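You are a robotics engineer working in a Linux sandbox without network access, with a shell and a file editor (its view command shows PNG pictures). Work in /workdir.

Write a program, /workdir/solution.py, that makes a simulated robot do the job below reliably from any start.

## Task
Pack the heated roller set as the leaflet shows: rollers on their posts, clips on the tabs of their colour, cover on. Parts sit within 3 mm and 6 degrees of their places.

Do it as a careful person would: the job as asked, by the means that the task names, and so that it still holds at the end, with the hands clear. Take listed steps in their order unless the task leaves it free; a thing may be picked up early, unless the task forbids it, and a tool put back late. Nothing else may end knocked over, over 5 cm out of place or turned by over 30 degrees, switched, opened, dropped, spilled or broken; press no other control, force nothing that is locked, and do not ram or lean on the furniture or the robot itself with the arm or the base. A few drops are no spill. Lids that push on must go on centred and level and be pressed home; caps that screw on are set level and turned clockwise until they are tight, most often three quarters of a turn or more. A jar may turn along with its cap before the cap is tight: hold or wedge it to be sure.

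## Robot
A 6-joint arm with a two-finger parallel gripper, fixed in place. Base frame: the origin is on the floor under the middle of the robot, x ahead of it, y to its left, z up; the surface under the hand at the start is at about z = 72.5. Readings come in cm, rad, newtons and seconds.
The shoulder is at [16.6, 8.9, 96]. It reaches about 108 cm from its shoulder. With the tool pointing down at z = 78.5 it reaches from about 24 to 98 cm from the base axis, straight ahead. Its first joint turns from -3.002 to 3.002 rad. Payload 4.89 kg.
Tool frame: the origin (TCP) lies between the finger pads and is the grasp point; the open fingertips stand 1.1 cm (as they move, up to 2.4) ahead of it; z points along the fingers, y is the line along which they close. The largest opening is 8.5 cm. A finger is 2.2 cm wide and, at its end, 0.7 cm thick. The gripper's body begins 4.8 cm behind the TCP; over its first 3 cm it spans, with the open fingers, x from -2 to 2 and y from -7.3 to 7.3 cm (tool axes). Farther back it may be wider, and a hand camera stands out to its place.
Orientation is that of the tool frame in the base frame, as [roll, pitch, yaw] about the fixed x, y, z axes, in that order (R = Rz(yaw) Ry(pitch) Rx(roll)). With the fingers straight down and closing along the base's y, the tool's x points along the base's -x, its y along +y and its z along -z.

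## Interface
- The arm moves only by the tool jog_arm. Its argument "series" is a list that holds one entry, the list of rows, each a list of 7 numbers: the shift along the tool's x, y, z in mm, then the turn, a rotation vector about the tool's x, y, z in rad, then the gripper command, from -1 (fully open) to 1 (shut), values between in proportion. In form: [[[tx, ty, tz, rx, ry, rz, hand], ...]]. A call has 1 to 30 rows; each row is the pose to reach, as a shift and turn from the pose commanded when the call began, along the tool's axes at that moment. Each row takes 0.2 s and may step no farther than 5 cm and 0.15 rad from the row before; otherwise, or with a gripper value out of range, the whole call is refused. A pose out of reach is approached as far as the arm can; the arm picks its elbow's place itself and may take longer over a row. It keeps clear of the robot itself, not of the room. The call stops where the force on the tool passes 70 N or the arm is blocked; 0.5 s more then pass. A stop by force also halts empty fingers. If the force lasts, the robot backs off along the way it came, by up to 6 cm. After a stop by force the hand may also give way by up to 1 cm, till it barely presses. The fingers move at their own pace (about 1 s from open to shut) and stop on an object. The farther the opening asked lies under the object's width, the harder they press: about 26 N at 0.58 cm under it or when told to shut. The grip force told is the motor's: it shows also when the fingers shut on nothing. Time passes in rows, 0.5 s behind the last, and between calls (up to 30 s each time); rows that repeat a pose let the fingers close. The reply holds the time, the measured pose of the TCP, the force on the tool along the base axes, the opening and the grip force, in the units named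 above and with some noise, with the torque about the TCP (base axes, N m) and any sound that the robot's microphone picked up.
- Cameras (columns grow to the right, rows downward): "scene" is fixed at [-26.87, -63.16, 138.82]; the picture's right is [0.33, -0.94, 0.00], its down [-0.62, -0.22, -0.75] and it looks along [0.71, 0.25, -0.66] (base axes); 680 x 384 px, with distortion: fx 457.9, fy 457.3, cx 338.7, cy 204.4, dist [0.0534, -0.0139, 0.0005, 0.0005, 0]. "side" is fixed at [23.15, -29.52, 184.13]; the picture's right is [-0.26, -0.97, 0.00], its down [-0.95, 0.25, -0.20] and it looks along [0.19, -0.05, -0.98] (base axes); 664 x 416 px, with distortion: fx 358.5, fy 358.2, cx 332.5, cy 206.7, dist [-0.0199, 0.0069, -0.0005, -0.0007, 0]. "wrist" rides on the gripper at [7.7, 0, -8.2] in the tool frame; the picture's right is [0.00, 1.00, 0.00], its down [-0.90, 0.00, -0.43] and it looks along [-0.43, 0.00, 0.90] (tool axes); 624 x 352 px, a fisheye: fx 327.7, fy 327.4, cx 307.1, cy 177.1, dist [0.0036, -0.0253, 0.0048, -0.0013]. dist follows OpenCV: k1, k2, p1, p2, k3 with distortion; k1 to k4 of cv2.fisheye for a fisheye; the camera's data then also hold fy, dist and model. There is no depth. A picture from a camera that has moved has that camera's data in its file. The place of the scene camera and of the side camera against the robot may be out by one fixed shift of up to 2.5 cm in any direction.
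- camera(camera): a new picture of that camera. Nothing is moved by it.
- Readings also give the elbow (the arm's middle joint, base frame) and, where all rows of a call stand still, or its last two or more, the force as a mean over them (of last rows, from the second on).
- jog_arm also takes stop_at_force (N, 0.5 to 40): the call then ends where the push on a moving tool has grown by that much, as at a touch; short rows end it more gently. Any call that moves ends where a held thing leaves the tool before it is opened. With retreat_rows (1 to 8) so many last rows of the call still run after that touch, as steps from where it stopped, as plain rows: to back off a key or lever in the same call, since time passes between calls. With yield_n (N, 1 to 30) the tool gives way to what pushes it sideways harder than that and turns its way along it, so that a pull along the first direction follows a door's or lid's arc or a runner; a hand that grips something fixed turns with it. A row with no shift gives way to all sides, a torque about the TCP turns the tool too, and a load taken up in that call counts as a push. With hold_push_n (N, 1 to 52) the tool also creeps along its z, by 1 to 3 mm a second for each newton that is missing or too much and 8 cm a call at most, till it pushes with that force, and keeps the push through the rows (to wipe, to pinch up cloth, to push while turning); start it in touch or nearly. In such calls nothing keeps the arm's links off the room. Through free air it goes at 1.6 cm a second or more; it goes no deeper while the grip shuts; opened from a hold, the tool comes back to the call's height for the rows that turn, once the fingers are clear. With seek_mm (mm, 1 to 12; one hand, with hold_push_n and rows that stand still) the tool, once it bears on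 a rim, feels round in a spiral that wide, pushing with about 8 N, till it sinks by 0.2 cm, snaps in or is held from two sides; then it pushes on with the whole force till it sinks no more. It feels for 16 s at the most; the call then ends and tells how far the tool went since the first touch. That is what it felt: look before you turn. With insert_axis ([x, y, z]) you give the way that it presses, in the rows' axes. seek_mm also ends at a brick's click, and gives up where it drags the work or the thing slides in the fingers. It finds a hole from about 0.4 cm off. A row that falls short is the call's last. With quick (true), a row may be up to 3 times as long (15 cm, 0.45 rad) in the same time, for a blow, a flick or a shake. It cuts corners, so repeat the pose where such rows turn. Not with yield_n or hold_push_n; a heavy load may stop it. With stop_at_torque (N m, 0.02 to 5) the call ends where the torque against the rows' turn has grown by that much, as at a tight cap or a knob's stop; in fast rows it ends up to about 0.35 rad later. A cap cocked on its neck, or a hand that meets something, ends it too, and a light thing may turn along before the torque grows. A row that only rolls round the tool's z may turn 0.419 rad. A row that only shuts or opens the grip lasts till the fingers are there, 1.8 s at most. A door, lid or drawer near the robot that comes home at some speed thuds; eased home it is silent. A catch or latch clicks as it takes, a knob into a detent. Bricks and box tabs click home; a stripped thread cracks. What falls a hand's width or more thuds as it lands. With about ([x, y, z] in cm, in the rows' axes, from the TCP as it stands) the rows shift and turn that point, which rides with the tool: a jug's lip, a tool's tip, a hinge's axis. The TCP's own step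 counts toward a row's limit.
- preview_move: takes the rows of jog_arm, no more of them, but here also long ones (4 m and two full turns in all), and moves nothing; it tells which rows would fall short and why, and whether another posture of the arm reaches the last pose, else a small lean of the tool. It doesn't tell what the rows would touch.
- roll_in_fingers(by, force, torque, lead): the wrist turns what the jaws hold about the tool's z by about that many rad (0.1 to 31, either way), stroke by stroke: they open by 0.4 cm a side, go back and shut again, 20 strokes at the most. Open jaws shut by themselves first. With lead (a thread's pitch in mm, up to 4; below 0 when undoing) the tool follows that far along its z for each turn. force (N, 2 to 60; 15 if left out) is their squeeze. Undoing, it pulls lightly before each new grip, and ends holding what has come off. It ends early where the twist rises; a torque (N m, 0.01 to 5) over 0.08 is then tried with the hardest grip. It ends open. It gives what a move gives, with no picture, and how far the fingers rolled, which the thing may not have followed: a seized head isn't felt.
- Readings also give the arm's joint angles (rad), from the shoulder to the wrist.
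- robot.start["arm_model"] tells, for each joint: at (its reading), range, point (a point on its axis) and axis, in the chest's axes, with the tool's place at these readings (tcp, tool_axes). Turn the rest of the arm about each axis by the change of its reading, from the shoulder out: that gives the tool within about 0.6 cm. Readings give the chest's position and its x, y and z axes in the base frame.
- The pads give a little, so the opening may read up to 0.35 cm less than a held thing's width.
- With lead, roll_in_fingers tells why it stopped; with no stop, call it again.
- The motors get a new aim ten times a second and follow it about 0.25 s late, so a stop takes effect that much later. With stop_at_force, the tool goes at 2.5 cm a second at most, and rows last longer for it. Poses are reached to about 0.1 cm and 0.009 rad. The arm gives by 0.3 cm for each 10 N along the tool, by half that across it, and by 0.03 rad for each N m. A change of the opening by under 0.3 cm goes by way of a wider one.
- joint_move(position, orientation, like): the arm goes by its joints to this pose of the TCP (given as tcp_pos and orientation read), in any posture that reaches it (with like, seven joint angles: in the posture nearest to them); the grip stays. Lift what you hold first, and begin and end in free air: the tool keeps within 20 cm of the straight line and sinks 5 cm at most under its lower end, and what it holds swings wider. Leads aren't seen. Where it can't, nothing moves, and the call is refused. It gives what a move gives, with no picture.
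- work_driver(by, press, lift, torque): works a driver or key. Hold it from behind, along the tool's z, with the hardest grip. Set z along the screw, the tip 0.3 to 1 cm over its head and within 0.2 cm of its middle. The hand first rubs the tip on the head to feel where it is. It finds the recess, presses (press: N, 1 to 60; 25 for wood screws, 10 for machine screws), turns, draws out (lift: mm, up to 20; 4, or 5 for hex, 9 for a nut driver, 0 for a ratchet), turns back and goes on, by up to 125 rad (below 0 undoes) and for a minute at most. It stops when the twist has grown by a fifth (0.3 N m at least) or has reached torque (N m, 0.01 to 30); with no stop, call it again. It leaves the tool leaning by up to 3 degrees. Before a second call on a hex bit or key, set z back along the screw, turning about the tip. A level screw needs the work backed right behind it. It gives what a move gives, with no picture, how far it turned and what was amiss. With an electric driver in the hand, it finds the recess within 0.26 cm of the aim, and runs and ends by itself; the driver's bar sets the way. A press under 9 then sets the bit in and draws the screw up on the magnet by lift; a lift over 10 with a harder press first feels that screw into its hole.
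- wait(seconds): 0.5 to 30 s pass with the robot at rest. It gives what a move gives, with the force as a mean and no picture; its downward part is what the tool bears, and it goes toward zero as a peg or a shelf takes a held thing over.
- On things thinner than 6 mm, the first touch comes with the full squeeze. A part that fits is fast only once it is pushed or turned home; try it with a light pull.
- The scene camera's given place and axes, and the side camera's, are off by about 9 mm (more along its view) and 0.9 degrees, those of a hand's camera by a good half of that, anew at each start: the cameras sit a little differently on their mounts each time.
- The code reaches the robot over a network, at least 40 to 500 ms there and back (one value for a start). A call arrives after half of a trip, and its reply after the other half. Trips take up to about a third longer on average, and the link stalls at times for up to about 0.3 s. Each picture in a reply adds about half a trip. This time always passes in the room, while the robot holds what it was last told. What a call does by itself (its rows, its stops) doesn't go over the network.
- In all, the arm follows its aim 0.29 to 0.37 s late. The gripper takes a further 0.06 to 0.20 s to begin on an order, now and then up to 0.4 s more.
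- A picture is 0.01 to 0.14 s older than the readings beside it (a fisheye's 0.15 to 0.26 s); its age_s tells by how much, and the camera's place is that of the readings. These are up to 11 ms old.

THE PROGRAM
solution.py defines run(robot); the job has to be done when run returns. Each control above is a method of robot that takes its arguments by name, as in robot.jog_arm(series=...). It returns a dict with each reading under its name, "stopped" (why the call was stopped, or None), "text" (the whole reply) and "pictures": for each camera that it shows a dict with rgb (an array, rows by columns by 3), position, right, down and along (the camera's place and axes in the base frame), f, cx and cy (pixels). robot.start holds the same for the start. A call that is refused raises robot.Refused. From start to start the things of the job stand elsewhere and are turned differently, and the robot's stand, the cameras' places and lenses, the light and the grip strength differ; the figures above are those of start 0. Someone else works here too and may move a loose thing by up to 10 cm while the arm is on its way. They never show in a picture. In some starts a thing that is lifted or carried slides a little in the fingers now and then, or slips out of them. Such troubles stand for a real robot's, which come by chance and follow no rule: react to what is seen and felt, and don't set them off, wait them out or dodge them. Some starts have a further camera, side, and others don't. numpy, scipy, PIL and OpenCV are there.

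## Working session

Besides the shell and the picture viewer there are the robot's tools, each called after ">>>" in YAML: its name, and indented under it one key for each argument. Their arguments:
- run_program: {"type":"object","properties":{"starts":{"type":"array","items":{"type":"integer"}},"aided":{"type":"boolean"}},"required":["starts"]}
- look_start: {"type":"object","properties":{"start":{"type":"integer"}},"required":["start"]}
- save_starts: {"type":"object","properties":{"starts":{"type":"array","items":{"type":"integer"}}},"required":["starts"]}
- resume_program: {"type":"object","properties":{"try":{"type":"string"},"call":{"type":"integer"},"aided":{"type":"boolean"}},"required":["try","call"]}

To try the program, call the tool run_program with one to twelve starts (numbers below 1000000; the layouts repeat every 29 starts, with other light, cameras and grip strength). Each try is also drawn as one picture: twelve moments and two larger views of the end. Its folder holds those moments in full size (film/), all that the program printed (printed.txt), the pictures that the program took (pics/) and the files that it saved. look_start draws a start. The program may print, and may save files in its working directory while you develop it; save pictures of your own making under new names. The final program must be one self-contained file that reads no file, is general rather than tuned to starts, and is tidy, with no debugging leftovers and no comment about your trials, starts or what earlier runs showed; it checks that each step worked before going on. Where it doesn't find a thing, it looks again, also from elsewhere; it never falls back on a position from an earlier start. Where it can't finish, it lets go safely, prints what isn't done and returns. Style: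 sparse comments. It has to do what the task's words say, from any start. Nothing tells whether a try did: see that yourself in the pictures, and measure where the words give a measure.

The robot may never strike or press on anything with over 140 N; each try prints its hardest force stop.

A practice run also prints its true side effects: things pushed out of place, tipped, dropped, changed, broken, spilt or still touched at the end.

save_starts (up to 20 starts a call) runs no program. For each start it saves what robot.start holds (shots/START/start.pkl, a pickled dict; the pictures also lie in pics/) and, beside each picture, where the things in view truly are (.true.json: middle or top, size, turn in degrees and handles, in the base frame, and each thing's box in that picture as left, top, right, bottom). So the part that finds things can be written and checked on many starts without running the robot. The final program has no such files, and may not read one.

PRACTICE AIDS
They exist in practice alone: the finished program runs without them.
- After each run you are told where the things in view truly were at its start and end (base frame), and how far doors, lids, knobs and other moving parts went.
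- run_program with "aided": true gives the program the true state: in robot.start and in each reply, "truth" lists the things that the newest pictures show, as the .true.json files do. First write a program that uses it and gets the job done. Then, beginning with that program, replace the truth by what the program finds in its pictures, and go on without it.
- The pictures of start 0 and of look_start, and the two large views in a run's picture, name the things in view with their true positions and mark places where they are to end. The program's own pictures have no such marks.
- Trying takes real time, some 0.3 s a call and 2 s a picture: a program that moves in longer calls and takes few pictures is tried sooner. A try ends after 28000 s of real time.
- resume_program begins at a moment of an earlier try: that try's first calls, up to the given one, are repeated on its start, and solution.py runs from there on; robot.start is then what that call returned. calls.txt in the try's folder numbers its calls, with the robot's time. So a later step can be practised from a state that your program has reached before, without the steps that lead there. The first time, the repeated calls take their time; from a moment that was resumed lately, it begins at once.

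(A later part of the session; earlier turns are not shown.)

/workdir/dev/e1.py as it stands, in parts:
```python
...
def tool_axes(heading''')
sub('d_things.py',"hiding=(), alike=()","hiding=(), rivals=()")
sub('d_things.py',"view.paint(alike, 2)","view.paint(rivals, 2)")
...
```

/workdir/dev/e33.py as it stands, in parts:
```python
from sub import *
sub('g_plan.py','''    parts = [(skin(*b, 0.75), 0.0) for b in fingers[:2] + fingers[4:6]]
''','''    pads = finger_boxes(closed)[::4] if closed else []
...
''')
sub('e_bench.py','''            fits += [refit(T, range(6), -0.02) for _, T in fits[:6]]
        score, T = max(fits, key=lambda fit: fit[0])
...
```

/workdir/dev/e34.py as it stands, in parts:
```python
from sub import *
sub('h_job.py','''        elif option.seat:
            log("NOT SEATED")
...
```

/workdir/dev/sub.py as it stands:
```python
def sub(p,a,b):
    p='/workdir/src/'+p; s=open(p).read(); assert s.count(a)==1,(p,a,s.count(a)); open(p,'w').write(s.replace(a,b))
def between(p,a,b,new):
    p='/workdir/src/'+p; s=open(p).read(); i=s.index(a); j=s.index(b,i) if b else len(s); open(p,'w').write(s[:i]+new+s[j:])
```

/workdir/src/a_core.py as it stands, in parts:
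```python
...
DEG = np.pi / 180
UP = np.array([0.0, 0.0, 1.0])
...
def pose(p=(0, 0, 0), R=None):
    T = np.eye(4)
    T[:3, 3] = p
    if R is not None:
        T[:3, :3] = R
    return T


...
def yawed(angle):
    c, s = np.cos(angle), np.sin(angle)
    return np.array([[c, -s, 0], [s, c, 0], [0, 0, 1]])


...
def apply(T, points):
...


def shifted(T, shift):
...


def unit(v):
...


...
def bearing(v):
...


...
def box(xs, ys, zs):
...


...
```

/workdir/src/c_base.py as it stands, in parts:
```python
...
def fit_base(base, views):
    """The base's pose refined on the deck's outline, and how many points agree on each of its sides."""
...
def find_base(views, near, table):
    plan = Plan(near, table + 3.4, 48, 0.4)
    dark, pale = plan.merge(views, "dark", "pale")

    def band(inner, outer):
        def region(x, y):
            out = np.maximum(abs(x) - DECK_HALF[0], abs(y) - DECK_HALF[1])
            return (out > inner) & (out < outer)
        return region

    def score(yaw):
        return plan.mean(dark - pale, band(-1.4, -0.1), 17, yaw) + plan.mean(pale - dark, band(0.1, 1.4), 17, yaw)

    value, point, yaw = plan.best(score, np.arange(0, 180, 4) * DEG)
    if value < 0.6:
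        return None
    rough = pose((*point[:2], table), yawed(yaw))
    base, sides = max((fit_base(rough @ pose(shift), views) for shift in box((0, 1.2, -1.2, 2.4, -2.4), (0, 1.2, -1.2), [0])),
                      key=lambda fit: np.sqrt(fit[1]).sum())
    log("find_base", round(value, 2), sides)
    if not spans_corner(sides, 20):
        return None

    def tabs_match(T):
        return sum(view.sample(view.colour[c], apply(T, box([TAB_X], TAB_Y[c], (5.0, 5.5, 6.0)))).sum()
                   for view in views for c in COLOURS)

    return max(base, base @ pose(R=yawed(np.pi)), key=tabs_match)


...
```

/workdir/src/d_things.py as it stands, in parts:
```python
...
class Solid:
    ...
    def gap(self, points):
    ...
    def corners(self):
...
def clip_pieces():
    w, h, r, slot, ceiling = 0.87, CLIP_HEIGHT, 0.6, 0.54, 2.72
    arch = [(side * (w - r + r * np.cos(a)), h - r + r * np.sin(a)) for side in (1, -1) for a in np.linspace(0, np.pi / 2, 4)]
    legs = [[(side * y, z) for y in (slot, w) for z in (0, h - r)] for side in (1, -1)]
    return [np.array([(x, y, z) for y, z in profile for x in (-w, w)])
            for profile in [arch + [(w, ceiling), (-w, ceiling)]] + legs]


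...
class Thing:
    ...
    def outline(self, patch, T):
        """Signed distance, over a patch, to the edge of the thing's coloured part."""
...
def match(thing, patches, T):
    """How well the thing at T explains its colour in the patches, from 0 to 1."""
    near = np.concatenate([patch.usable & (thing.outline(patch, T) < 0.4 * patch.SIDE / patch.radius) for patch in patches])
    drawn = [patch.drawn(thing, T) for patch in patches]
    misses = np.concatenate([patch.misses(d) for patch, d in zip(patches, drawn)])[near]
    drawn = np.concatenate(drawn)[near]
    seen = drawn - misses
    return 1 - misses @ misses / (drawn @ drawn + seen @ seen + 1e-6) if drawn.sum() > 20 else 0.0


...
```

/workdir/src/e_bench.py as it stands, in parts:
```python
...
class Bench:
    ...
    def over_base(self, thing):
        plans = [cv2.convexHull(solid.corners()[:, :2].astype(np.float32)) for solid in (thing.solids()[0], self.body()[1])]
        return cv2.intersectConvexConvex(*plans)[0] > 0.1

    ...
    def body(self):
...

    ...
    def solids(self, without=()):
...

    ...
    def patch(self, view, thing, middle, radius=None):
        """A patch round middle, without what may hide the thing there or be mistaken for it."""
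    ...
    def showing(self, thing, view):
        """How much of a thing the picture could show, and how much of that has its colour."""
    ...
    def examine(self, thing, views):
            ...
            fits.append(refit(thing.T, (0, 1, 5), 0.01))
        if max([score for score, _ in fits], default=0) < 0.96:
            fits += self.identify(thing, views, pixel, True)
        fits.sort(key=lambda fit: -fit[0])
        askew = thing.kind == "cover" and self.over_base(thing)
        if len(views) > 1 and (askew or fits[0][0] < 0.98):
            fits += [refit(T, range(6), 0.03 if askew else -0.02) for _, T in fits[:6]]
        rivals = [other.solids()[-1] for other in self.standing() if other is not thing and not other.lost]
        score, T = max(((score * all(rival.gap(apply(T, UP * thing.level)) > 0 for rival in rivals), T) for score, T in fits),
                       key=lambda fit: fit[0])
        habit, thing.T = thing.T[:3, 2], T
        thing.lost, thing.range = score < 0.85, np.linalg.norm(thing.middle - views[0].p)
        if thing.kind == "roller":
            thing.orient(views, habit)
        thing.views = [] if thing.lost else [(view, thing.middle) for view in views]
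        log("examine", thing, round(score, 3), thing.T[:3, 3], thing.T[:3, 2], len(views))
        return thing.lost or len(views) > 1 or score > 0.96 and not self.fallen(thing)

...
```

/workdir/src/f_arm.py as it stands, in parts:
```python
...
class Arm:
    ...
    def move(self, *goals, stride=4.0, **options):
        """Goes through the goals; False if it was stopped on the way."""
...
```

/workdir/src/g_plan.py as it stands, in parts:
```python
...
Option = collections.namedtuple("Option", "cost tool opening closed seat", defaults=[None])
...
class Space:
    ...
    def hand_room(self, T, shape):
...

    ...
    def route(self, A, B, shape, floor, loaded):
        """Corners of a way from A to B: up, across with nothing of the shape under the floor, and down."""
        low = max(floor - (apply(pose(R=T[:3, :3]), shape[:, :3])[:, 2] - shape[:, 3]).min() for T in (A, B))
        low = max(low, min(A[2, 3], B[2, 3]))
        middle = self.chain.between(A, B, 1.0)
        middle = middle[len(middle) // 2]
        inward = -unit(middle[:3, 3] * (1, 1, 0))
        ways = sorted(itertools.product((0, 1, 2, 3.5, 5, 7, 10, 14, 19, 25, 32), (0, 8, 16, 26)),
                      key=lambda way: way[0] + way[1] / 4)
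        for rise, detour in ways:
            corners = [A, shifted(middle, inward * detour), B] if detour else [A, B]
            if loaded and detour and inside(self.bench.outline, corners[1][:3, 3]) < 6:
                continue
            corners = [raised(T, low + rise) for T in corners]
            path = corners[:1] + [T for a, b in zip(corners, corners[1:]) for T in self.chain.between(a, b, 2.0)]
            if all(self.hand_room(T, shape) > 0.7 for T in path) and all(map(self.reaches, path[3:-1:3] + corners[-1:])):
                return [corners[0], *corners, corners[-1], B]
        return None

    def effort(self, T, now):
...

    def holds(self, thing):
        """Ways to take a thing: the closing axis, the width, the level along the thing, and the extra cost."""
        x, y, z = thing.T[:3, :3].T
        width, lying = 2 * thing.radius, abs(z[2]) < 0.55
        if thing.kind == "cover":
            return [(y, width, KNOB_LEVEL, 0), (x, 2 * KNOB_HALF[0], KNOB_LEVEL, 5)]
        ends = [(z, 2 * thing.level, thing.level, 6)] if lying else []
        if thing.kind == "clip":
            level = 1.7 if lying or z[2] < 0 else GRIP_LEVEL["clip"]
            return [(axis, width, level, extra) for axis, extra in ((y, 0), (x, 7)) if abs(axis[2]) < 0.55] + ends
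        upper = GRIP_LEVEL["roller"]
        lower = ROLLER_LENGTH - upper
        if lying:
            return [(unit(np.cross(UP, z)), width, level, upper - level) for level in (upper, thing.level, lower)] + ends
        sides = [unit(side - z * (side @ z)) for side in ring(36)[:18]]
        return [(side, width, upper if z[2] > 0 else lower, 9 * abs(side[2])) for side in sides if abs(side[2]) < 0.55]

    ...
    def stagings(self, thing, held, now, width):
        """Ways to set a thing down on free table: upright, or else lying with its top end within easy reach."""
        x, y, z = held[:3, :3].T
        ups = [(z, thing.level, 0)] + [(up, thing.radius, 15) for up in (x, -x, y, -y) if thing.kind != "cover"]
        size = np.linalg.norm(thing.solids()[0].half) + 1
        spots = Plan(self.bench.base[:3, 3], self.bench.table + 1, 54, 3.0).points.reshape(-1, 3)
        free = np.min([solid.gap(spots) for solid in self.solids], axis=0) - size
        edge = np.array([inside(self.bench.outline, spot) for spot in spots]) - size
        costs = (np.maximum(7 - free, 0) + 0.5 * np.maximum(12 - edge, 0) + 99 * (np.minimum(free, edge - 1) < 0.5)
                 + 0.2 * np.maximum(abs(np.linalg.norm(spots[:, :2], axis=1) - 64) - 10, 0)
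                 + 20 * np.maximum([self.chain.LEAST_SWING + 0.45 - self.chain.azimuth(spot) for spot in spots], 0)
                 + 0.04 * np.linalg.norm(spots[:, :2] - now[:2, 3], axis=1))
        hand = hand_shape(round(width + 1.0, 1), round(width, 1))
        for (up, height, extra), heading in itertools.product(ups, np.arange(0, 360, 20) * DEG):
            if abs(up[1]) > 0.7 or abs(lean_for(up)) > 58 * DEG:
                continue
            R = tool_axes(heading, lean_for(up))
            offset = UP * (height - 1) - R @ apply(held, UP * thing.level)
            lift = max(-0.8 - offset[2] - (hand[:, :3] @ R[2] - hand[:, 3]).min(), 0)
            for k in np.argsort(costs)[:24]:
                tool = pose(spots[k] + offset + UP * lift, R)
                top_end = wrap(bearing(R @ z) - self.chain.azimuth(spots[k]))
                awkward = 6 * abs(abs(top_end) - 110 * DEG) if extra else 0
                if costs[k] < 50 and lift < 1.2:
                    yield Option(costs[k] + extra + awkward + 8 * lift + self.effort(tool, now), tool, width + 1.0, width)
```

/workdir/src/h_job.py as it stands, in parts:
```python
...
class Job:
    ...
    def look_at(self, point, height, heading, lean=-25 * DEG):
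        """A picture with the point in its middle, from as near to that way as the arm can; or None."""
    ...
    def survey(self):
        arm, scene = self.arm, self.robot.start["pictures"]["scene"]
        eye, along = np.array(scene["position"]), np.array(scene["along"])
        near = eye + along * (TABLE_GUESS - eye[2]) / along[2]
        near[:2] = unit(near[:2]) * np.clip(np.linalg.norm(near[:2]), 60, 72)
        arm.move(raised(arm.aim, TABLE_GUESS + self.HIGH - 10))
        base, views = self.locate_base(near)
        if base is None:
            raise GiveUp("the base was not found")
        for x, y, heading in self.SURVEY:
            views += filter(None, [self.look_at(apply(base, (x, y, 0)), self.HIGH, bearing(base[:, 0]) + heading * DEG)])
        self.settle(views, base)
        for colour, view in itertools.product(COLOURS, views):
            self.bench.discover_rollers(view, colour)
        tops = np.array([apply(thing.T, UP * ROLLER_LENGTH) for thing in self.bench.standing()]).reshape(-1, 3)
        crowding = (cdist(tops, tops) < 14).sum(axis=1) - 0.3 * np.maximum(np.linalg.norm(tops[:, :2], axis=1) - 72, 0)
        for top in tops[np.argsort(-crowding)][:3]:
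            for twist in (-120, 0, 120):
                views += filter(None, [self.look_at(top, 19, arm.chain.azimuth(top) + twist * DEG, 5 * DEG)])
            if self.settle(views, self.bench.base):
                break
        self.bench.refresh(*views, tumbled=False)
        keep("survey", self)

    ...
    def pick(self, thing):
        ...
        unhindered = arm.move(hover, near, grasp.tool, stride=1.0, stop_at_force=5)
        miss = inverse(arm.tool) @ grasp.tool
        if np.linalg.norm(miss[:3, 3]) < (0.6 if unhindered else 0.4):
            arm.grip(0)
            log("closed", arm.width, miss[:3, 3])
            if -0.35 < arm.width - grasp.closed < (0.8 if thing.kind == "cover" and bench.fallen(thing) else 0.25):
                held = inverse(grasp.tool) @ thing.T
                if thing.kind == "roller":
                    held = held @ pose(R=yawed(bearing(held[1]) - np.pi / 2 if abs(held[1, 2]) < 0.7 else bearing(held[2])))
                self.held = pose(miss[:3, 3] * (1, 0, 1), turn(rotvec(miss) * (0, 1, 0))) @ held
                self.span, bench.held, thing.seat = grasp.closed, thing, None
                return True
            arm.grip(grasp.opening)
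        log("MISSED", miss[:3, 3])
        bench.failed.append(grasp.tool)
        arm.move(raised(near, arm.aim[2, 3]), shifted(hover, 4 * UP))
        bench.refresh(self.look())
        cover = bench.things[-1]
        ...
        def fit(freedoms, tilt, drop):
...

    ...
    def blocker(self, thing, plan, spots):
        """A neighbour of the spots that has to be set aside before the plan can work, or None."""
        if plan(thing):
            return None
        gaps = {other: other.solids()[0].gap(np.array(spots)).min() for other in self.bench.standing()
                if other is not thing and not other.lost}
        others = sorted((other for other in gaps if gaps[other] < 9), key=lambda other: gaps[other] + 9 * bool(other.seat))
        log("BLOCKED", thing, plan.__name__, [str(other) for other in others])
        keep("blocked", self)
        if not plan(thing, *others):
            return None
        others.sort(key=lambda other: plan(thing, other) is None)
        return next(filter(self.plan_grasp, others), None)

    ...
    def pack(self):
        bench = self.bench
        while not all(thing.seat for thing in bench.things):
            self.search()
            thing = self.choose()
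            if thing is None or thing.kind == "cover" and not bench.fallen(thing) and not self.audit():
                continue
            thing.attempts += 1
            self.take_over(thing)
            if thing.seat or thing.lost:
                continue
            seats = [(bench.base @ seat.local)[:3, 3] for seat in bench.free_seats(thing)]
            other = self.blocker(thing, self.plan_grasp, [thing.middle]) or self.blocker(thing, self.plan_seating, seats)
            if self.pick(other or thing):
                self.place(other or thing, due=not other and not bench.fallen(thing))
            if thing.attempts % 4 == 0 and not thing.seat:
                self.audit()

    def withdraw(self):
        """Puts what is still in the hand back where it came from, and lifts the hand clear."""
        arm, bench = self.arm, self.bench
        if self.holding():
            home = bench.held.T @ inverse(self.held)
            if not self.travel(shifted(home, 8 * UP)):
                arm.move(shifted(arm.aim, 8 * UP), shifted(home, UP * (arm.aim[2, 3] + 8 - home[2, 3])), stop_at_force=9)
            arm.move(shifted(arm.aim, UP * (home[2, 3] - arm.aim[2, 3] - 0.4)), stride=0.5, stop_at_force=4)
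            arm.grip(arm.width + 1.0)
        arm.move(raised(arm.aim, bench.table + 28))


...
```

```bash
cd /workdir/dev; cp -r ../src /workdir/dev/src_018; cat > tidy1.py <<'EOF'
from sub import *
sub('c_base.py','''    base, sides = max((fit_base(rough @ pose(shift), views) for shift in box((0, 1.2, -1.2, 2.4, -2.4), (0, 1.2, -1.2), [0])),
                      key=lambda fit: np.sqrt(fit[1]).sum())
''','''    shifts = box((0, 1.2, -1.2, 2.4, -2.4), (0, 1.2, -1.2), [0])
    base, sides = max((fit_base(rough @ pose(shift), views) for shift in shifts), key=lambda fit: np.sqrt(fit[1]).sum())
''')
sub('d_things.py','''    arch = [(side * (w - r + r * np.cos(a)), h - r + r * np.sin(a)) for side in (1, -1) for a in np.linspace(0, np.pi / 2, 4)]
''','''    arch = [(side * (w - r + r * np.cos(a)), h - r + r * np.sin(a))
            for side in (1, -1) for a in np.linspace(0, np.pi / 2, 4)]
''')
sub('d_things.py','''    near = np.concatenate([patch.usable & (thing.outline(patch, T) < 0.4 * patch.SIDE / patch.radius) for patch in patches])
''','''    near = np.concatenate([p.usable & (thing.outline(p, T) < 0.4 * p.SIDE / p.radius) for p in patches])
''')
sub('e_bench.py','''        plans = [cv2.convexHull(solid.corners()[:, :2].astype(np.float32)) for solid in (thing.solids()[0], self.body()[1])]
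''','''        solids = thing.solids()[0], self.body()[1]
        plans = [cv2.convexHull(solid.corners()[:, :2].astype(np.float32)) for solid in solids]
''')
sub('e_bench.py','''        score, T = max(((score * all(rival.gap(apply(T, UP * thing.level)) > 0 for rival in rivals), T) for score, T in fits),
                       key=lambda fit: fit[0])
''','''        fits = [(score * all(rival.gap(apply(T, UP * thing.level)) > 0 for rival in rivals), T) for score, T in fits]
        score, T = max(fits, key=lambda fit: fit[0])
''')
sub('g_plan.py','''            if all(self.hand_room(T, shape) > 0.7 for T in path) and all(map(self.reaches, path[3:-1:3] + corners[-1:])):
''','''            roomy = all(self.hand_room(T, shape) > 0.7 for T in path)
            if roomy and all(map(self.reaches, path[3:-1:3] + corners[-1:])):
''')
sub('g_plan.py','''            return [(unit(np.cross(UP, z)), width, level, upper - level) for level in (upper, thing.level, lower)] + ends
''','''            across = unit(np.cross(UP, z))
            return [(across, width, level, upper - level) for level in (upper, thing.level, lower)] + ends
''')
sub('g_plan.py','''                    yield Option(costs[k] + extra + awkward + 8 * lift + self.effort(tool, now), tool, width + 1.0, width)
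''','''                    cost = costs[k] + extra + awkward + 8 * lift + self.effort(tool, now)
                    yield Option(cost, tool, width + 1.0, width)
''')
sub('h_job.py','''        for x, y, heading in self.SURVEY:
            views += filter(None, [self.look_at(apply(base, (x, y, 0)), self.HIGH, bearing(base[:, 0]) + heading * DEG)])
''','''        for x, y, heading in self.SURVEY:
            spot = apply(base, (x, y, 0))
            views += filter(None, [self.look_at(spot, self.HIGH, bearing(base[:, 0]) + heading * DEG)])
''')
sub('h_job.py','''                    held = held @ pose(R=yawed(bearing(held[1]) - np.pi / 2 if abs(held[1, 2]) < 0.7 else bearing(held[2])))
''','''                    spin = bearing(held[1]) - np.pi / 2 if abs(held[1, 2]) < 0.7 else bearing(held[2])
                    held = held @ pose(R=yawed(spin))
''')
sub('h_job.py','''        others = sorted((other for other in gaps if gaps[other] < 9), key=lambda other: gaps[other] + 9 * bool(other.seat))
''','''        others = [other for other in gaps if gaps[other] < 9]
        others.sort(key=lambda other: gaps[other] + 9 * bool(other.seat))
''')
sub('h_job.py','''            other = self.blocker(thing, self.plan_grasp, [thing.middle]) or self.blocker(thing, self.plan_seating, seats)
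''','''            other = (self.blocker(thing, self.plan_grasp, [thing.middle])
                     or self.blocker(thing, self.plan_seating, seats))
''')
sub('h_job.py','''                arm.move(shifted(arm.aim, 8 * UP), shifted(home, UP * (arm.aim[2, 3] + 8 - home[2, 3])), stop_at_force=9)
''','''                lifted = shifted(arm.aim, 8 * UP)
                arm.move(lifted, shifted(home, UP * (lifted[2, 3] - home[2, 3])), stop_at_force=9)
''')
EOF
python tidy1.py; sed -n 292,308p ../src/e_bench.py
```

```text
    def sits(self, thing, seat, view, slack=1.0):
        """Whether the picture shows the thing sitting squarely on that seat; None if it cannot tell."""
        place, kept = self.base @ seat.local, thing.T
        thing.T = place
        patch, share, there = self.showing(thing, view)
        if thing.kind == "roller":
            shown, T = thing.find_top(view), thing.T
            absent = view.sees(apply(place, 1.8 * ring(8) + UP * ROLLER_LENGTH)).all()
        else:
            score, T = fit_outline(thing, [patch], place, (0, 1, 5))
            shown, absent = score > 0.85 and share > 0.5, score < 0.75 and share > 0.6
        thing.T, off = kept, inverse(place) @ T
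        log("sits", thing, shown, absent, round(share, 2), off[:2, 3], round(bearing(off[:, 0]) / DEG, 1))
        if not shown:
            return False if absent else None
        limit = 0.28 if thing.kind == "roller" else 0.24
```

```bash
cd /workdir/dev; python - <<'EOF'
from sub import *
sub('e_bench.py','''        thing.T = place
        patch, share, there = self.showing(thing, view)
''','''        thing.T = place
        patch, share, _ = self.showing(thing, view)
''')
EOF
python clean.py; python -m pyflakes ../solution.py 2>&1 | head; grep -n "log(\|keep(\|truth\|open(" ../solution.py
```

```text
never used {'run'}
lines 1704 long []
python3.13: No module named pyflakes
168:    r, g, b = np.log(cv2.GaussianBlur(rgb.astype(np.float32), (0, 0), 0.6) + 6).transpose(2, 0, 1)
```

>>> run_program:
  starts: [312,313,314,315,316,317,318,319,320,321,322,323]

```text
start 312: the program ran to its end; ended at 727 s after 295 calls; force stops 0; side effects: none; picture: runs/019_start312/film.png
truly, at the start (base frame, cm): large roller middle [29.3, -67.8, 75.5], turned 20.0 degrees; large roller middle [30.4, -47.3, 75.5], turned 151.0 degrees; large roller middle [35.2, -78.0, 75.5], turned 129.0 degrees; large roller middle [52.7, -62.5, 75.5], turned -48.0 degrees; medium roller middle [26.9, -80.1, 75.5], turned 110.0 degrees; medium roller middle [45.4, -59.3, 75.5], turned -123.0 degrees; medium roller middle [58.7, -71.2, 75.5], turned 119.0 degrees; medium roller middle [40.4, -37.4, 75.5], turned 8.0 degrees; small roller middle [56.1, -66.1, 75.5], turned 19.0 degrees; small roller middle [40.5, -64.0, 75.5], turned -103.0 degrees; small roller middle [48.3, -73.0, 75.5], turned -131.0 degrees; small roller middle [42.4, -89.2, 75.5],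 turned -158.0 degrees; roller clip middle [63.0, -22.5, 74.2], turned 115.0 degrees; roller clip middle [93.8, -5.8, 74.2], turned -178.0 degrees; roller clip middle [82.3, -4.9, 74.2], turned 164.0 degrees; roller clip middle [51.0, -32.3, 74.2], turned 111.0 degrees
truly, at the end (base frame, cm): large roller middle [58.3, -53.6, 79.3], turned -15.0 degrees; large roller middle [62.3, -49.6, 79.3], turned -164.0 degrees; large roller middle [66.2, -45.6, 79.3], turned 153.0 degrees; large roller middle [70.3, -41.7, 79.3], turned -33.0 degrees; medium roller middle [58.3, -45.5, 79.3], turned 146.0 degrees; medium roller middle [62.1, -41.5, 79.3], turned -91.0 degrees; medium roller middle [66.2, -37.5, 79.3], turned 144.0 degrees; medium roller middle [54.3, -49.5, 79.3], turned 13.0 degrees; small roller middle [58.3, -37.7, 79.3], turned 34.0 degrees; small roller middle [54.4, -41.7, 79.3], turned -83.0 degrees; small roller middle [50.4, -45.5, 79.3], turned -117.0 degrees; small roller middle [62.4, -33.8, 79.3], turned -134.0 degrees; roller clip middle [56.5, -57.7, 78.0], turned 45.0 degrees; roller clip middle [54.4, -55.6, 78.0], turned -135.0 degrees; roller clip middle [50.3, -51.5, 78.0], turned 45.0 degrees; roller clip middle [52.4, -53.7, 78.0], turned 45.0 degrees

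start 313: the program ran to its end; ended at 584 s after 238 calls; force stops 0; side effects: none; picture: runs/019_start313/film.png
truly, at the start (base frame, cm): large roller middle [14.1, -64.9, 75.5], turned 156.0 degrees; large roller middle [58.1, -64.9, 75.5], turned 29.0 degrees; large roller middle [24.9, -58.0, 75.5], turned -54.0 degrees; large roller middle [36.0, -40.3, 75.5], turned 36.0 degrees; medium roller middle [30.3, -64.0, 75.5], turned -145.0 degrees; medium roller middle [33.8, -51.1, 75.5], turned 15.0 degrees; medium roller middle [20.2, -67.6, 75.5], turned 30.0 degrees; medium roller middle [30.3, -37.6, 75.5], turned 28.0 degrees; small roller middle [43.3, -67.2, 75.5], turned -16.0 degrees; small roller middle [18.9, -51.7, 75.5], turned -90.0 degrees; small roller middle [41.5, -58.6, 75.5], turned -83.0 degrees; small roller middle [42.8, -88.5, 75.5], turned 133.0 degrees; roller clip middle [63.4, -8.6, 74.2], turned 157.0 degrees; roller clip middle [70.0, -1.7, 74.2], turned 5.0 degrees; roller clip middle [60.2, -23.9, 74.2], turned 89.0 degrees; roller clip middle [38.8, -35.5, 74.2], turned -159.0 degrees
truly, at the end (base frame, cm): large roller middle [63.2, -41.7, 79.3], turned -158.0 degrees; large roller middle [59.2, -45.6, 79.3], turned 44.0 degrees; large roller middle [51.3, -53.5, 79.3], turned -99.0 degrees; large roller middle [55.2, -49.6, 79.3], turned 71.0 degrees; medium roller middle [47.1, -49.4, 79.3], turned -100.0 degrees; medium roller middle [59.1, -37.5, 79.3], turned 50.0 degrees; medium roller middle [55.1, -41.6, 79.3], turned 64.0 degrees; medium roller middle [51.1, -45.4, 79.3], turned 44.0 degrees; small roller middle [43.3, -45.6, 79.3], turned -30.0 degrees; small roller middle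 [47.2, -41.6, 79.3], turned -54.0 degrees; small roller middle [51.2, -37.7, 79.3], turned -59.0 degrees; small roller middle [55.2, -33.7, 79.3], turned 158.0 degrees; roller clip middle [47.5, -55.6, 78.0], turned 45.0 degrees; roller clip middle [49.5, -57.5, 78.0], turned 45.0 degrees; roller clip middle [45.4, -53.6, 78.0], turned 45.0 degrees; roller clip middle [43.3, -51.6, 78.0], turned -135.0 degrees

start 314: the program ran to its end; ended at 608 s after 241 calls; force stops 0; side effects: none; picture: runs/019_start314/film.png
truly, at the start (base frame, cm): large roller middle [15.0, -62.0, 75.5], turned 156.0 degrees; large roller middle [64.9, -51.1, 75.5], turned -75.0 degrees; large roller middle [32.6, -47.7, 75.5], turned 86.0 degrees; large roller middle [16.5, -53.0, 75.5], turned 177.0 degrees; medium roller middle [57.5, -20.6, 75.5], turned 133.0 degrees; medium roller middle [38.9, -53.2, 75.5], turned 31.0 degrees; medium roller middle [59.8, -61.0, 75.5], turned 74.0 degrees; medium roller middle [25.9, -49.9, 75.5], turned -14.0 degrees; small roller middle [32.6, -61.2, 75.5], turned 73.0 degrees; small roller middle [45.6, -60.5, 75.5], turned 130.0 degrees; small roller middle [18.1, -66.2, 75.5], turned -126.0 degrees; small roller middle [33.6, -73.2, 75.5], turned -142.0 degrees; roller clip middle [37.5, -37.6, 74.2], turned 57.0 degrees; roller clip middle [87.7, -2.5, 74.2], turned -3.0 degrees; roller clip middle [40.9, -28.3, 74.2], turned 79.0 degrees; roller clip middle [49.0, -17.2, 74.2], turned -71.0 degrees
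truly, at the end (base frame, cm): large roller middle [62.7, -42.1, 79.3], turned -149.0 degrees; large roller middle [58.8, -46.0, 79.3], turned -110.0 degrees; large roller middle [66.7, -38.2, 79.3], turned 92.0 degrees; large roller middle [54.8, -49.9, 79.3], turned 152.0 degrees; medium roller middle [62.6, -34.0, 79.3], turned 108.0 degrees; medium roller middle [58.6, -38.0, 79.3], turned 56.0 degrees; medium roller middle [50.7, -45.9, 79.3], turned 99.0 degrees; medium roller middle [54.6, -42.0, 79.3], turned 11.0 degrees; small roller middle [54.8, -34.1, 79.3], turned 97.0 degrees; small roller middle [58.8, -30.2, 79.3], turned 155.0 degrees; small roller middle [46.9, -42.1, 79.3], turned -71.0 degrees; small roller middle [50.8, -38.1, 79.3], turned -117.0 degrees; roller clip middle [52.9, -54.1, 78.0], turned 45.0 degrees; roller clip middle [51.0, -52.1, 78.0], turned -135.0 degrees; roller clip middle [48.9, -50.1, 78.0], turned 45.0 degrees; roller clip middle [46.9, -48.1, 78.0], turned -135.0 degrees

start 315: the program ran to its end; ended at 559 s after 231 calls; force stops 0; side effects: none; picture: runs/019_start315/film.png
truly, at the start (base frame, cm): large roller middle [55.5, -69.6, 75.5], turned -143.0 degrees; large roller middle [41.5, -74.8, 75.5], turned -66.0 degrees; large roller middle [34.9, -90.5, 75.5], turned -31.0 degrees; large roller middle [49.0, -79.4, 75.5], turned -27.0 degrees; medium roller middle [21.0, -70.8, 75.5], turned -23.0 degrees; medium roller middle [38.7, -67.0, 75.5], turned -65.0 degrees; medium roller middle [37.9, -79.6, 75.5], turned 17.0 degrees; medium roller middle [12.7, -73.7, 75.5], turned 13.0 degrees; small roller middle [14.0, -82.4, 75.5], turned 67.0 degrees; small roller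 middle [61.0, -65.6, 75.5], turned -176.0 degrees; small roller middle [26.6, -60.0, 75.5], turned 146.0 degrees; small roller middle [31.1, -80.8, 75.5], turned -152.0 degrees; roller clip middle [52.6, -27.4, 74.2], turned -174.0 degrees; roller clip middle [60.2, -26.2, 74.2], turned 52.0 degrees; roller clip middle [34.8, -58.0, 74.2], turned -90.0 degrees; roller clip middle [83.4, -10.9, 74.2], turned -157.0 degrees
truly, at the end (base frame, cm): large roller middle [51.3, -60.6, 79.3], turned -128.0 degrees; large roller middle [55.1, -56.7, 79.3], turned -61.0 degrees; large roller middle [63.1, -48.7, 79.3], turned -15.0 degrees; large roller middle [59.1, -52.7, 79.3], turned -22.0 degrees; medium roller middle [55.0, -48.6, 79.3], turned 12.0 degrees; medium roller middle [47.1, -56.5, 79.3], turned -50.0 degrees; medium roller middle [59.1, -44.6, 79.3], turned 62.0 degrees; medium roller middle [51.0, -52.5, 79.3], turned 47.0 degrees; small roller middle [43.4, -52.8, 79.3], turned 71.0 degrees; small roller middle [55.2, -40.8, 79.3], turned -161.0 degrees; small roller middle [51.2, -44.8, 79.3], turned 172.0 degrees; small roller middle [47.2, -48.7, 79.3], turned -127.0 degrees; roller clip middle [47.3, -62.6, 78.0], turned -135.0 degrees; roller clip middle [49.4, -64.7, 78.0], turned 45.0 degrees; roller clip middle [43.3, -58.6, 78.0], turned -135.0 degrees; roller clip middle [45.3, -60.7, 78.0], turned -135.0 degrees

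start 316: the program ran to its end; ended at 625 s after 240 calls; force stops 0; side effects: none; picture: runs/019_start316/film.png
truly, at the start (base frame, cm): large roller middle [18.3, -51.3, 75.5], turned 148.0 degrees; large roller middle [24.6, -54.9, 75.5], turned -30.0 degrees; large roller middle [11.4, -57.6, 75.5], turned 74.0 degrees; large roller middle [37.1, -72.7, 75.5], turned 110.0 degrees; medium roller middle [34.8, -29.4, 75.5], turned 116.0 degrees; medium roller middle [4.4, -61.1, 75.5], turned 156.0 degrees; medium roller middle [22.4, -82.8, 75.5], turned -21.0 degrees; medium roller middle [23.2, -47.5, 75.5], turned -147.0 degrees; small roller middle [34.7, -61.7, 75.5], turned 100.0 degrees; small roller middle [33.6, -68.4, 75.5], turned 165.0 degrees; small roller middle [6.3, -76.2, 75.5], turned -90.0 degrees; small roller middle [29.8, -58.8, 75.5], turned 98.0 degrees; roller clip middle [60.9, -47.5, 74.2], turned 60.0 degrees; roller clip middle [49.6, -12.7, 74.2], turned 61.0 degrees; roller clip middle [25.5, -36.8, 74.2], turned 159.0 degrees; roller clip middle [51.5, -26.9, 74.2], turned -51.0 degrees
truly, at the end (base frame, cm): large roller middle [52.1, -45.7, 79.3], turned -173.0 degrees; large roller middle [48.1, -49.6, 79.3], turned 29.0 degrees; large roller middle [44.1, -53.6, 79.3], turned 89.0 degrees; large roller middle [56.0, -41.7, 79.3], turned 114.0 degrees; medium roller middle [40.1, -49.5, 79.3], turned 51.0 degrees; medium roller middle [48.0, -41.4, 79.3], turned -159.0 degrees; medium roller middle [44.0, -45.4, 79.3], turned 4.0 degrees; medium roller middle [51.9, -37.5, 79.3], turned -122.0 degrees; small roller middle [48.2, -33.7, 79.3], turned 125.0 degrees; small roller middle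 [40.2, -41.6, 79.3], turned 180.0 degrees; small roller middle [36.2, -45.6, 79.3], turned -115.0 degrees; small roller middle [44.1, -37.7, 79.3], turned 112.0 degrees; roller clip middle [40.3, -55.5, 78.0], turned 45.0 degrees; roller clip middle [42.4, -57.7, 78.0], turned 45.0 degrees; roller clip middle [38.2, -53.6, 78.0], turned -135.0 degrees; roller clip middle [36.3, -51.5, 78.0], turned -135.0 degrees

start 317: the program ran to its end; ended at 586 s after 239 calls; force stops 0; side effects: none; picture: runs/019_start317/film.png
truly, at the start (base frame, cm): large roller middle [38.2, -80.9, 75.5], turned -45.0 degrees; large roller middle [14.8, -82.9, 75.5], turned 75.0 degrees; large roller middle [24.3, -57.4, 75.5], turned -78.0 degrees; large roller middle [17.0, -62.6, 75.5], turned -33.0 degrees; medium roller middle [31.8, -73.4, 75.5], turned 178.0 degrees; medium roller middle [17.0, -77.3, 75.5], turned -52.0 degrees; medium roller middle [40.0, -65.5, 75.5], turned 78.0 degrees; medium roller middle [30.0, -63.0, 75.5], turned 157.0 degrees; small roller middle [46.4, -92.8, 75.5], turned 3.0 degrees; small roller middle [39.5, -40.9, 75.5], turned -150.0 degrees; small roller middle [29.4, -49.5, 75.5], turned 77.0 degrees; small roller middle [58.7, -65.9, 75.5], turned -116.0 degrees; roller clip middle [52.9, -29.0, 74.2], turned -159.0 degrees; roller clip middle [58.3, -31.5, 74.2], turned -157.0 degrees; roller clip middle [41.4, -36.3, 74.2], turned -58.0 degrees; roller clip middle [62.5, -23.6, 74.2], turned 88.0 degrees
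truly, at the end (base frame, cm): large roller middle [51.3, -60.6, 79.3], turned -99.0 degrees; large roller middle [63.1, -48.7, 79.3], turned 110.0 degrees; large roller middle [59.2, -52.7, 79.3], turned -93.0 degrees; large roller middle [55.3, -56.6, 79.3], turned 2.0 degrees; medium roller middle [47.2, -56.5, 79.3], turned -167.0 degrees; medium roller middle [55.1, -48.6, 79.3], turned -17.0 degrees; medium roller middle [59.1, -44.6, 79.3], turned 103.0 degrees; medium roller middle [51.1, -52.5, 79.3], turned -178.0 degrees; small roller middle [55.3, -40.9, 79.3], turned -11.0 degrees; small roller middle [47.3, -48.7, 79.3], turned -145.0 degrees; small roller middle [43.3, -52.6, 79.3], turned 43.0 degrees; small roller middle [51.2, -44.8, 79.3], turned -109.0 degrees; roller clip middle [47.4, -62.6, 78.0], turned -135.0 degrees; roller clip middle [49.5, -64.7, 78.0], turned -135.0 degrees; roller clip middle [43.4, -58.7, 78.0], turned -135.0 degrees; roller clip middle [45.3, -60.7, 78.0], turned 45.0 degrees

start 318: the program ran to its end; ended at 639 s after 255 calls; force stops 0; side effects: none; picture: runs/019_start318/film.png
truly, at the start (base frame, cm): large roller middle [2.7, -74.3, 75.5], turned -24.0 degrees; large roller middle [25.3, -59.1, 75.5], turned -98.0 degrees; large roller middle [15.4, -65.5, 75.5], turned -146.0 degrees; large roller middle [59.9, -58.6, 75.5], turned 79.0 degrees; medium roller middle [30.7, -35.9, 75.5], turned -98.0 degrees; medium roller middle [38.8, -74.0, 75.5], turned -27.0 degrees; medium roller middle [22.1, -48.6, 75.5], turned 148.0 degrees; medium roller middle [26.8, -44.7, 75.5], turned 30.0 degrees; small roller middle [8.1, -78.4, 75.5], turned -122.0 degrees; small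 roller middle [9.1, -59.9, 75.5], turned -132.0 degrees; small roller middle [51.8, -64.7, 75.5], turned -172.0 degrees; small roller middle [41.9, -88.9, 75.5], turned 88.0 degrees; roller clip middle [66.0, -12.6, 74.2], turned 143.0 degrees; roller clip middle [60.6, -17.4, 74.2], turned 30.0 degrees; roller clip middle [32.8, -45.3, 74.2], turned 15.0 degrees; roller clip middle [46.6, -28.7, 74.2], turned -125.0 degrees
truly, at the end (base frame, cm): large roller middle [56.0, -48.7, 79.3], turned 30.0 degrees; large roller middle [48.1, -56.6, 79.3], turned -73.0 degrees; large roller middle [44.1, -60.5, 79.3], turned 178.0 degrees; large roller middle [52.2, -52.6, 79.3], turned 44.0 degrees; medium roller middle [40.1, -56.4, 79.3], turned -164.0 degrees; medium roller middle [44.0, -52.5, 79.3], turned -12.0 degrees; medium roller middle [48.1, -48.6, 79.3], turned -177.0 degrees; medium roller middle [52.0, -44.6, 79.3], turned 58.0 degrees; small roller middle [48.2, -40.8, 79.3], turned -50.0 degrees; small roller middle [36.3, -52.7, 79.3], turned -97.0 degrees; small roller middle [40.2, -48.8, 79.3], turned -175.0 degrees; small roller middle [44.3, -44.7, 79.3], turned 93.0 degrees; roller clip middle [42.3, -64.7, 78.0], turned 45.0 degrees; roller clip middle [40.3, -62.7, 78.0], turned 45.0 degrees; roller clip middle [36.2, -58.6, 78.0], turned 45.0 degrees; roller clip middle [38.3, -60.7, 78.0], turned -135.0 degrees

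start 319: the program ran to its end; ended at 517 s after 229 calls; force stops 0; side effects: none; picture: runs/019_start319/film.png
truly, at the start (base frame, cm): large roller middle [22.4, -60.5, 75.5], turned -60.0 degrees; large roller middle [45.6, -52.3, 75.5], turned 178.0 degrees; large roller middle [44.7, -80.3, 75.5], turned -26.0 degrees; large roller middle [27.3, -37.2, 75.5], turned 54.0 degrees; medium roller middle [18.0, -47.2, 75.5], turned -87.0 degrees; medium roller middle [39.5, -56.5, 75.5], turned -168.0 degrees; medium roller middle [31.0, -42.5, 75.5], turned -32.0 degrees; medium roller middle [25.3, -50.0, 75.5], turned 78.0 degrees; small roller middle [37.6, -65.3, 75.5], turned -168.0 degrees; small roller middle [33.4, -79.0, 75.5], turned 20.0 degrees; small roller middle [8.2, -54.6, 75.5], turned -2.0 degrees; small roller middle [12.9, -50.4, 75.5], turned -150.0 degrees; roller clip middle [46.4, -20.7, 74.2], turned 81.0 degrees; roller clip middle [76.4, 10.0, 74.2], turned 106.0 degrees; roller clip middle [53.2, -8.2, 74.2], turned -139.0 degrees; roller clip middle [61.8, -9.1, 74.2], turned 42.0 degrees
truly, at the end (base frame, cm): large roller middle [58.8, -39.0, 79.3], turned -15.0 degrees; large roller middle [66.7, -31.0, 79.3], turned 172.0 degrees; large roller middle [54.9, -42.9, 79.3], turned -71.0 degrees; large roller middle [62.8, -35.0, 79.3], turned 120.0 degrees; medium roller middle [62.6, -27.0, 79.3], turned -32.0 degrees; medium roller middle [50.7, -38.8, 79.3], turned -113.0 degrees; medium roller middle [58.6, -31.0, 79.3], turned -7.0 degrees; medium roller middle [54.7, -34.8, 79.3], turned 113.0 degrees; small roller middle [46.9, -35.0, 79.3], turned -143.0 degrees; small roller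 middle [50.8, -31.0, 79.3], turned 55.0 degrees; small roller middle [58.7, -23.1, 79.3], turned 63.0 degrees; small roller middle [54.8, -27.1, 79.3], turned -96.0 degrees; roller clip middle [52.9, -47.0, 78.0], turned 45.0 degrees; roller clip middle [50.9, -44.9, 78.0], turned 45.0 degrees; roller clip middle [48.9, -42.9, 78.0], turned -134.0 degrees; roller clip middle [46.9, -41.0, 78.0], turned 45.0 degrees

start 320: the program ran to its end; ended at 654 s after 277 calls; force stops 0; side effects: none; picture: runs/019_start320/film.png
truly, at the start (base frame, cm): large roller middle [35.7, -40.9, 75.5], turned 68.0 degrees; large roller middle [29.1, -87.1, 75.5], turned 58.0 degrees; large roller middle [27.0, -56.0, 75.5], turned -59.0 degrees; large roller middle [62.2, -55.5, 75.5], turned -32.0 degrees; medium roller middle [49.0, -70.4, 75.5], turned -79.0 degrees; medium roller middle [35.7, -67.5, 75.5], turned -35.0 degrees; medium roller middle [9.1, -68.4, 75.5], turned 150.0 degrees; medium roller middle [11.0, -79.2, 75.5], turned -81.0 degrees; small roller middle [29.4, -76.6, 75.5], turned 38.0 degrees; small roller middle [14.8, -84.2, 75.5], turned 30.0 degrees; small roller middle [27.0, -64.4, 75.5], turned 39.0 degrees; small roller middle [10.3, -60.5, 75.5], turned -112.0 degrees; roller clip middle [67.9, -12.3, 74.2], turned -1.0 degrees; roller clip middle [74.7, -2.2, 74.2], turned 124.0 degrees; roller clip middle [63.5, -17.1, 74.2], turned 43.0 degrees; roller clip middle [43.6, -30.8, 74.2], turned -15.0 degrees
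truly, at the end (base frame, cm): large roller middle [55.7, -49.1, 79.3], turned 33.0 degrees; large roller middle [59.6, -45.1, 79.3], turned 27.0 degrees; large roller middle [51.7, -53.1, 79.3], turned -30.0 degrees; large roller middle [47.7, -57.1, 79.3], turned -107.0 degrees; medium roller middle [55.5, -41.1, 79.3], turned -64.0 degrees; medium roller middle [51.5, -45.1, 79.3], turned -9.0 degrees; medium roller middle [47.6, -49.0, 79.3], turned -175.0 degrees; medium roller middle [43.6, -53.0, 79.3], turned -130.0 degrees; small roller middle [47.6, -41.2, 79.3], turned 63.0 degrees; small roller middle [51.7, -37.3, 79.3], turned 76.0 degrees; small roller middle [43.8, -45.2, 79.3], turned 64.0 degrees; small roller middle [39.8, -49.1, 79.3], turned -117.0 degrees; roller clip middle [43.8, -59.1, 78.0], turned 45.0 degrees; roller clip middle [45.8, -61.2, 78.0], turned 45.0 degrees; roller clip middle [41.8, -57.2, 78.0], turned 45.0 degrees; roller clip middle [39.6, -55.0, 78.0], turned 45.0 degrees

start 321: the program ran to its end; ended at 629 s after 225 calls; force stops 0; side effects: none; picture: runs/019_start321/film.png
truly, at the start (base frame, cm): large roller middle [56.2, -72.6, 75.5], turned -5.0 degrees; large roller middle [24.1, -59.5, 75.5], turned 105.0 degrees; large roller middle [36.6, -64.5, 75.5], turned -24.0 degrees; large roller middle [33.3, -82.7, 75.5], turned -29.0 degrees; medium roller middle [57.5, -34.3, 75.5], turned 177.0 degrees; medium roller middle [40.4, -49.0, 75.5], turned -177.0 degrees; medium roller middle [30.9, -69.4, 75.5], turned 12.0 degrees; medium roller middle [25.1, -78.2, 75.5], turned -169.0 degrees; small roller middle [63.0, -67.7, 75.5], turned 103.0 degrees; small roller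 middle [33.9, -50.4, 75.5], turned 60.0 degrees; small roller middle [46.6, -42.2, 75.5], turned 158.0 degrees; small roller middle [40.6, -74.1, 75.5], turned 157.0 degrees; roller clip middle [78.8, -4.2, 74.2], turned 80.0 degrees; roller clip middle [72.4, -24.9, 74.2], turned 130.0 degrees; roller clip middle [78.6, -52.4, 74.2], turned 6.0 degrees; roller clip middle [92.6, -6.0, 74.2], turned 49.0 degrees
truly, at the end (base frame, cm): large roller middle [73.8, -45.2, 79.3], turned 10.0 degrees; large roller middle [65.8, -53.2, 79.3], turned 140.0 degrees; large roller middle [69.7, -49.1, 79.3], turned 1.0 degrees; large roller middle [61.9, -57.1, 79.3], turned -64.0 degrees; medium roller middle [65.7, -45.1, 79.3], turned 171.0 degrees; medium roller middle [69.6, -41.1, 79.3], turned -172.0 degrees; medium roller middle [57.7, -53.0, 79.3], turned 38.0 degrees; medium roller middle [61.7, -49.1, 79.3], turned -133.0 degrees; small roller middle [65.8, -37.2, 79.3], turned 118.0 degrees; small roller middle [53.9, -49.1, 79.3], turned 16.0 degrees; small roller middle [61.8, -41.2, 79.3], turned 173.0 degrees; small roller middle [57.8, -45.2, 79.3], turned -179.0 degrees; roller clip middle [60.0, -61.2, 78.0], turned 45.0 degrees; roller clip middle [58.0, -59.1, 78.0], turned 45.0 degrees; roller clip middle [53.9, -55.1, 78.0], turned 45.0 degrees; roller clip middle [56.0, -57.2, 78.0], turned 45.0 degrees

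start 322: the program ran to its end; ended at 567 s after 225 calls; force stops 0; side effects: none; picture: runs/019_start322/film.png
truly, at the start (base frame, cm): large roller middle [32.1, -50.2, 75.5], turned -15.0 degrees; large roller middle [27.7, -64.7, 75.5], turned -35.0 degrees; large roller middle [40.5, -61.8, 75.5], turned -45.0 degrees; large roller middle [28.0, -73.2, 75.5], turned -51.0 degrees; medium roller middle [34.6, -35.9, 75.5], turned -159.0 degrees; medium roller middle [45.3, -58.0, 75.5], turned -96.0 degrees; medium roller middle [50.1, -80.8, 75.5], turned -14.0 degrees; medium roller middle [14.4, -64.2, 75.5], turned 47.0 degrees; small roller middle [32.7, -86.9, 75.5], turned 32.0 degrees; small roller middle [35.1, -59.3, 75.5], turned 9.0 degrees; small roller middle [53.5, -62.7, 75.5], turned 66.0 degrees; small roller middle [33.8, -66.4, 75.5], turned 93.0 degrees; roller clip middle [46.4, -30.3, 74.2], turned -2.0 degrees; roller clip middle [63.1, -17.6, 74.2], turned -115.0 degrees; roller clip middle [78.3, 0.4, 74.2], turned -56.0 degrees; roller clip middle [51.4, -17.3, 74.2], turned -92.0 degrees
truly, at the end (base frame, cm): large roller middle [54.7, -49.9, 79.3], turned -60.0 degrees; large roller middle [62.6, -42.0, 79.3], turned 9.0 degrees; large roller middle [66.5, -38.0, 79.3], turned -40.0 degrees; large roller middle [58.6, -46.0, 79.3], turned -16.0 degrees; medium roller middle [54.5, -41.8, 79.3], turned -143.0 degrees; medium roller middle [58.5, -37.9, 79.3], turned -120.0 degrees; medium roller middle [62.4, -33.9, 79.3], turned -28.0 degrees; medium roller middle [50.6, -45.8, 79.3], turned 103.0 degrees; small roller middle [58.5, -30.0, 79.3], turned 77.0 degrees; small roller middle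 [50.7, -38.0, 79.3], turned 34.0 degrees; small roller middle [46.7, -42.1, 79.3], turned 31.0 degrees; small roller middle [54.6, -34.1, 79.3], turned 128.0 degrees; roller clip middle [50.9, -52.0, 78.0], turned 45.0 degrees; roller clip middle [52.9, -54.0, 78.0], turned -135.0 degrees; roller clip middle [48.8, -50.0, 78.0], turned -134.0 degrees; roller clip middle [46.7, -47.9, 78.0], turned -134.0 degrees

start 323: the program ran to its end; ended at 577 s after 242 calls; force stops 0; side effects: none; picture: runs/019_start323/film.png
truly, at the start (base frame, cm): large roller middle [43.4, -70.3, 75.5], turned 105.0 degrees; large roller middle [21.2, -50.4, 75.5], turned 118.0 degrees; large roller middle [29.3, -36.7, 75.5], turned -20.0 degrees; large roller middle [6.7, -64.6, 75.5], turned 84.0 degrees; medium roller middle [46.3, -58.9, 75.5], turned 43.0 degrees; medium roller middle [32.2, -42.7, 75.5], turned -14.0 degrees; medium roller middle [39.0, -59.3, 75.5], turned -113.0 degrees; medium roller middle [31.6, -70.3, 75.5], turned -42.0 degrees; small roller middle [34.4, -50.9, 75.5], turned -77.0 degrees; small roller middle [20.9, -69.1, 75.5], turned -108.0 degrees; small roller middle [35.4, -26.0, 75.5], turned -45.0 degrees; small roller middle [31.3, -57.5, 75.5], turned -44.0 degrees; roller clip middle [76.3, 2.4, 74.2], turned -146.0 degrees; roller clip middle [60.1, -11.5, 74.2], turned -51.0 degrees; roller clip middle [72.3, -34.3, 74.2], turned -85.0 degrees; roller clip middle [45.4, -21.4, 74.2], turned -98.0 degrees
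truly, at the end (base frame, cm): large roller middle [63.1, -34.6, 79.3], turned 173.0 degrees; large roller middle [51.2, -46.5, 79.3], turned 83.0 degrees; large roller middle [59.1, -38.6, 79.3], turned -25.0 degrees; large roller middle [55.2, -42.6, 79.3], turned 139.0 degrees; medium roller middle [55.0, -34.4, 79.3], turned 58.0 degrees; medium roller middle [59.0, -30.5, 79.3], turned 31.0 degrees; medium roller middle [51.1, -38.4, 79.3], turned -97.0 degrees; medium roller middle [47.1, -42.4, 79.3], turned -87.0 degrees; small roller middle [55.2, -26.6, 79.3], turned -42.0 degrees; small roller middle [47.2, -34.6, 79.3], turned -73.0 degrees; small roller middle [51.3, -30.6, 79.3], turned -30.0 degrees; small roller middle [43.3, -38.6, 79.3], turned -19.0 degrees; roller clip middle [49.4, -50.7, 78.0], turned -135.0 degrees; roller clip middle [47.4, -48.5, 78.0], turned -135.0 degrees; roller clip middle [43.4, -44.5, 78.0], turned -135.0 degrees; roller clip middle [45.3, -46.5, 78.0], turned -135.0 degrees
```

```bash
cd /workdir; for d in runs/019_*; do echo "$d printed: $(wc -c < $d/printed.txt) slips: $(grep -c -i 'left the tool' $d/calls.txt) seek: $(grep -c seek_mm $d/calls.txt)"; done; ls runs/019_start312 runs/019_start312/film; cat runs/019_start312/printed.txt | head; python -c "
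from PIL import Image
print(Image.open('runs/019_start312/film.png').size)"
```

```text
runs/019_start312 printed: 0 slips: 0 seek: 0
runs/019_start313 printed: 0 slips: 0 seek: 0
runs/019_start314 printed: 0 slips: 0 seek: 0
runs/019_start315 printed: 0 slips: 0 seek: 0
runs/019_start316 printed: 0 slips: 0 seek: 0
runs/019_start317 printed: 0 slips: 0 seek: 0
runs/019_start318 printed: 0 slips: 0 seek: 0
runs/019_start319 printed: 0 slips: 0 seek: 0
runs/019_start320 printed: 0 slips: 0 seek: 0
runs/019_start321 printed: 0 slips: 0 seek: 0
runs/019_start322 printed: 0 slips: 0 seek: 0
runs/019_start323 printed: 0 slips: 0 seek: 0
runs/019_start312:
calls.txt
film
film.png
pics
printed.txt
solution.py

runs/019_start312/film:
00_0s.png
01_37s.png
02_76s.png
03_104s.png
04_135s.png
05_178s.png
06_234s.png
07_309s.png
08_388s.png
09_487s.png
10_603s.png
11_727s.png
(1280, 1000)
```

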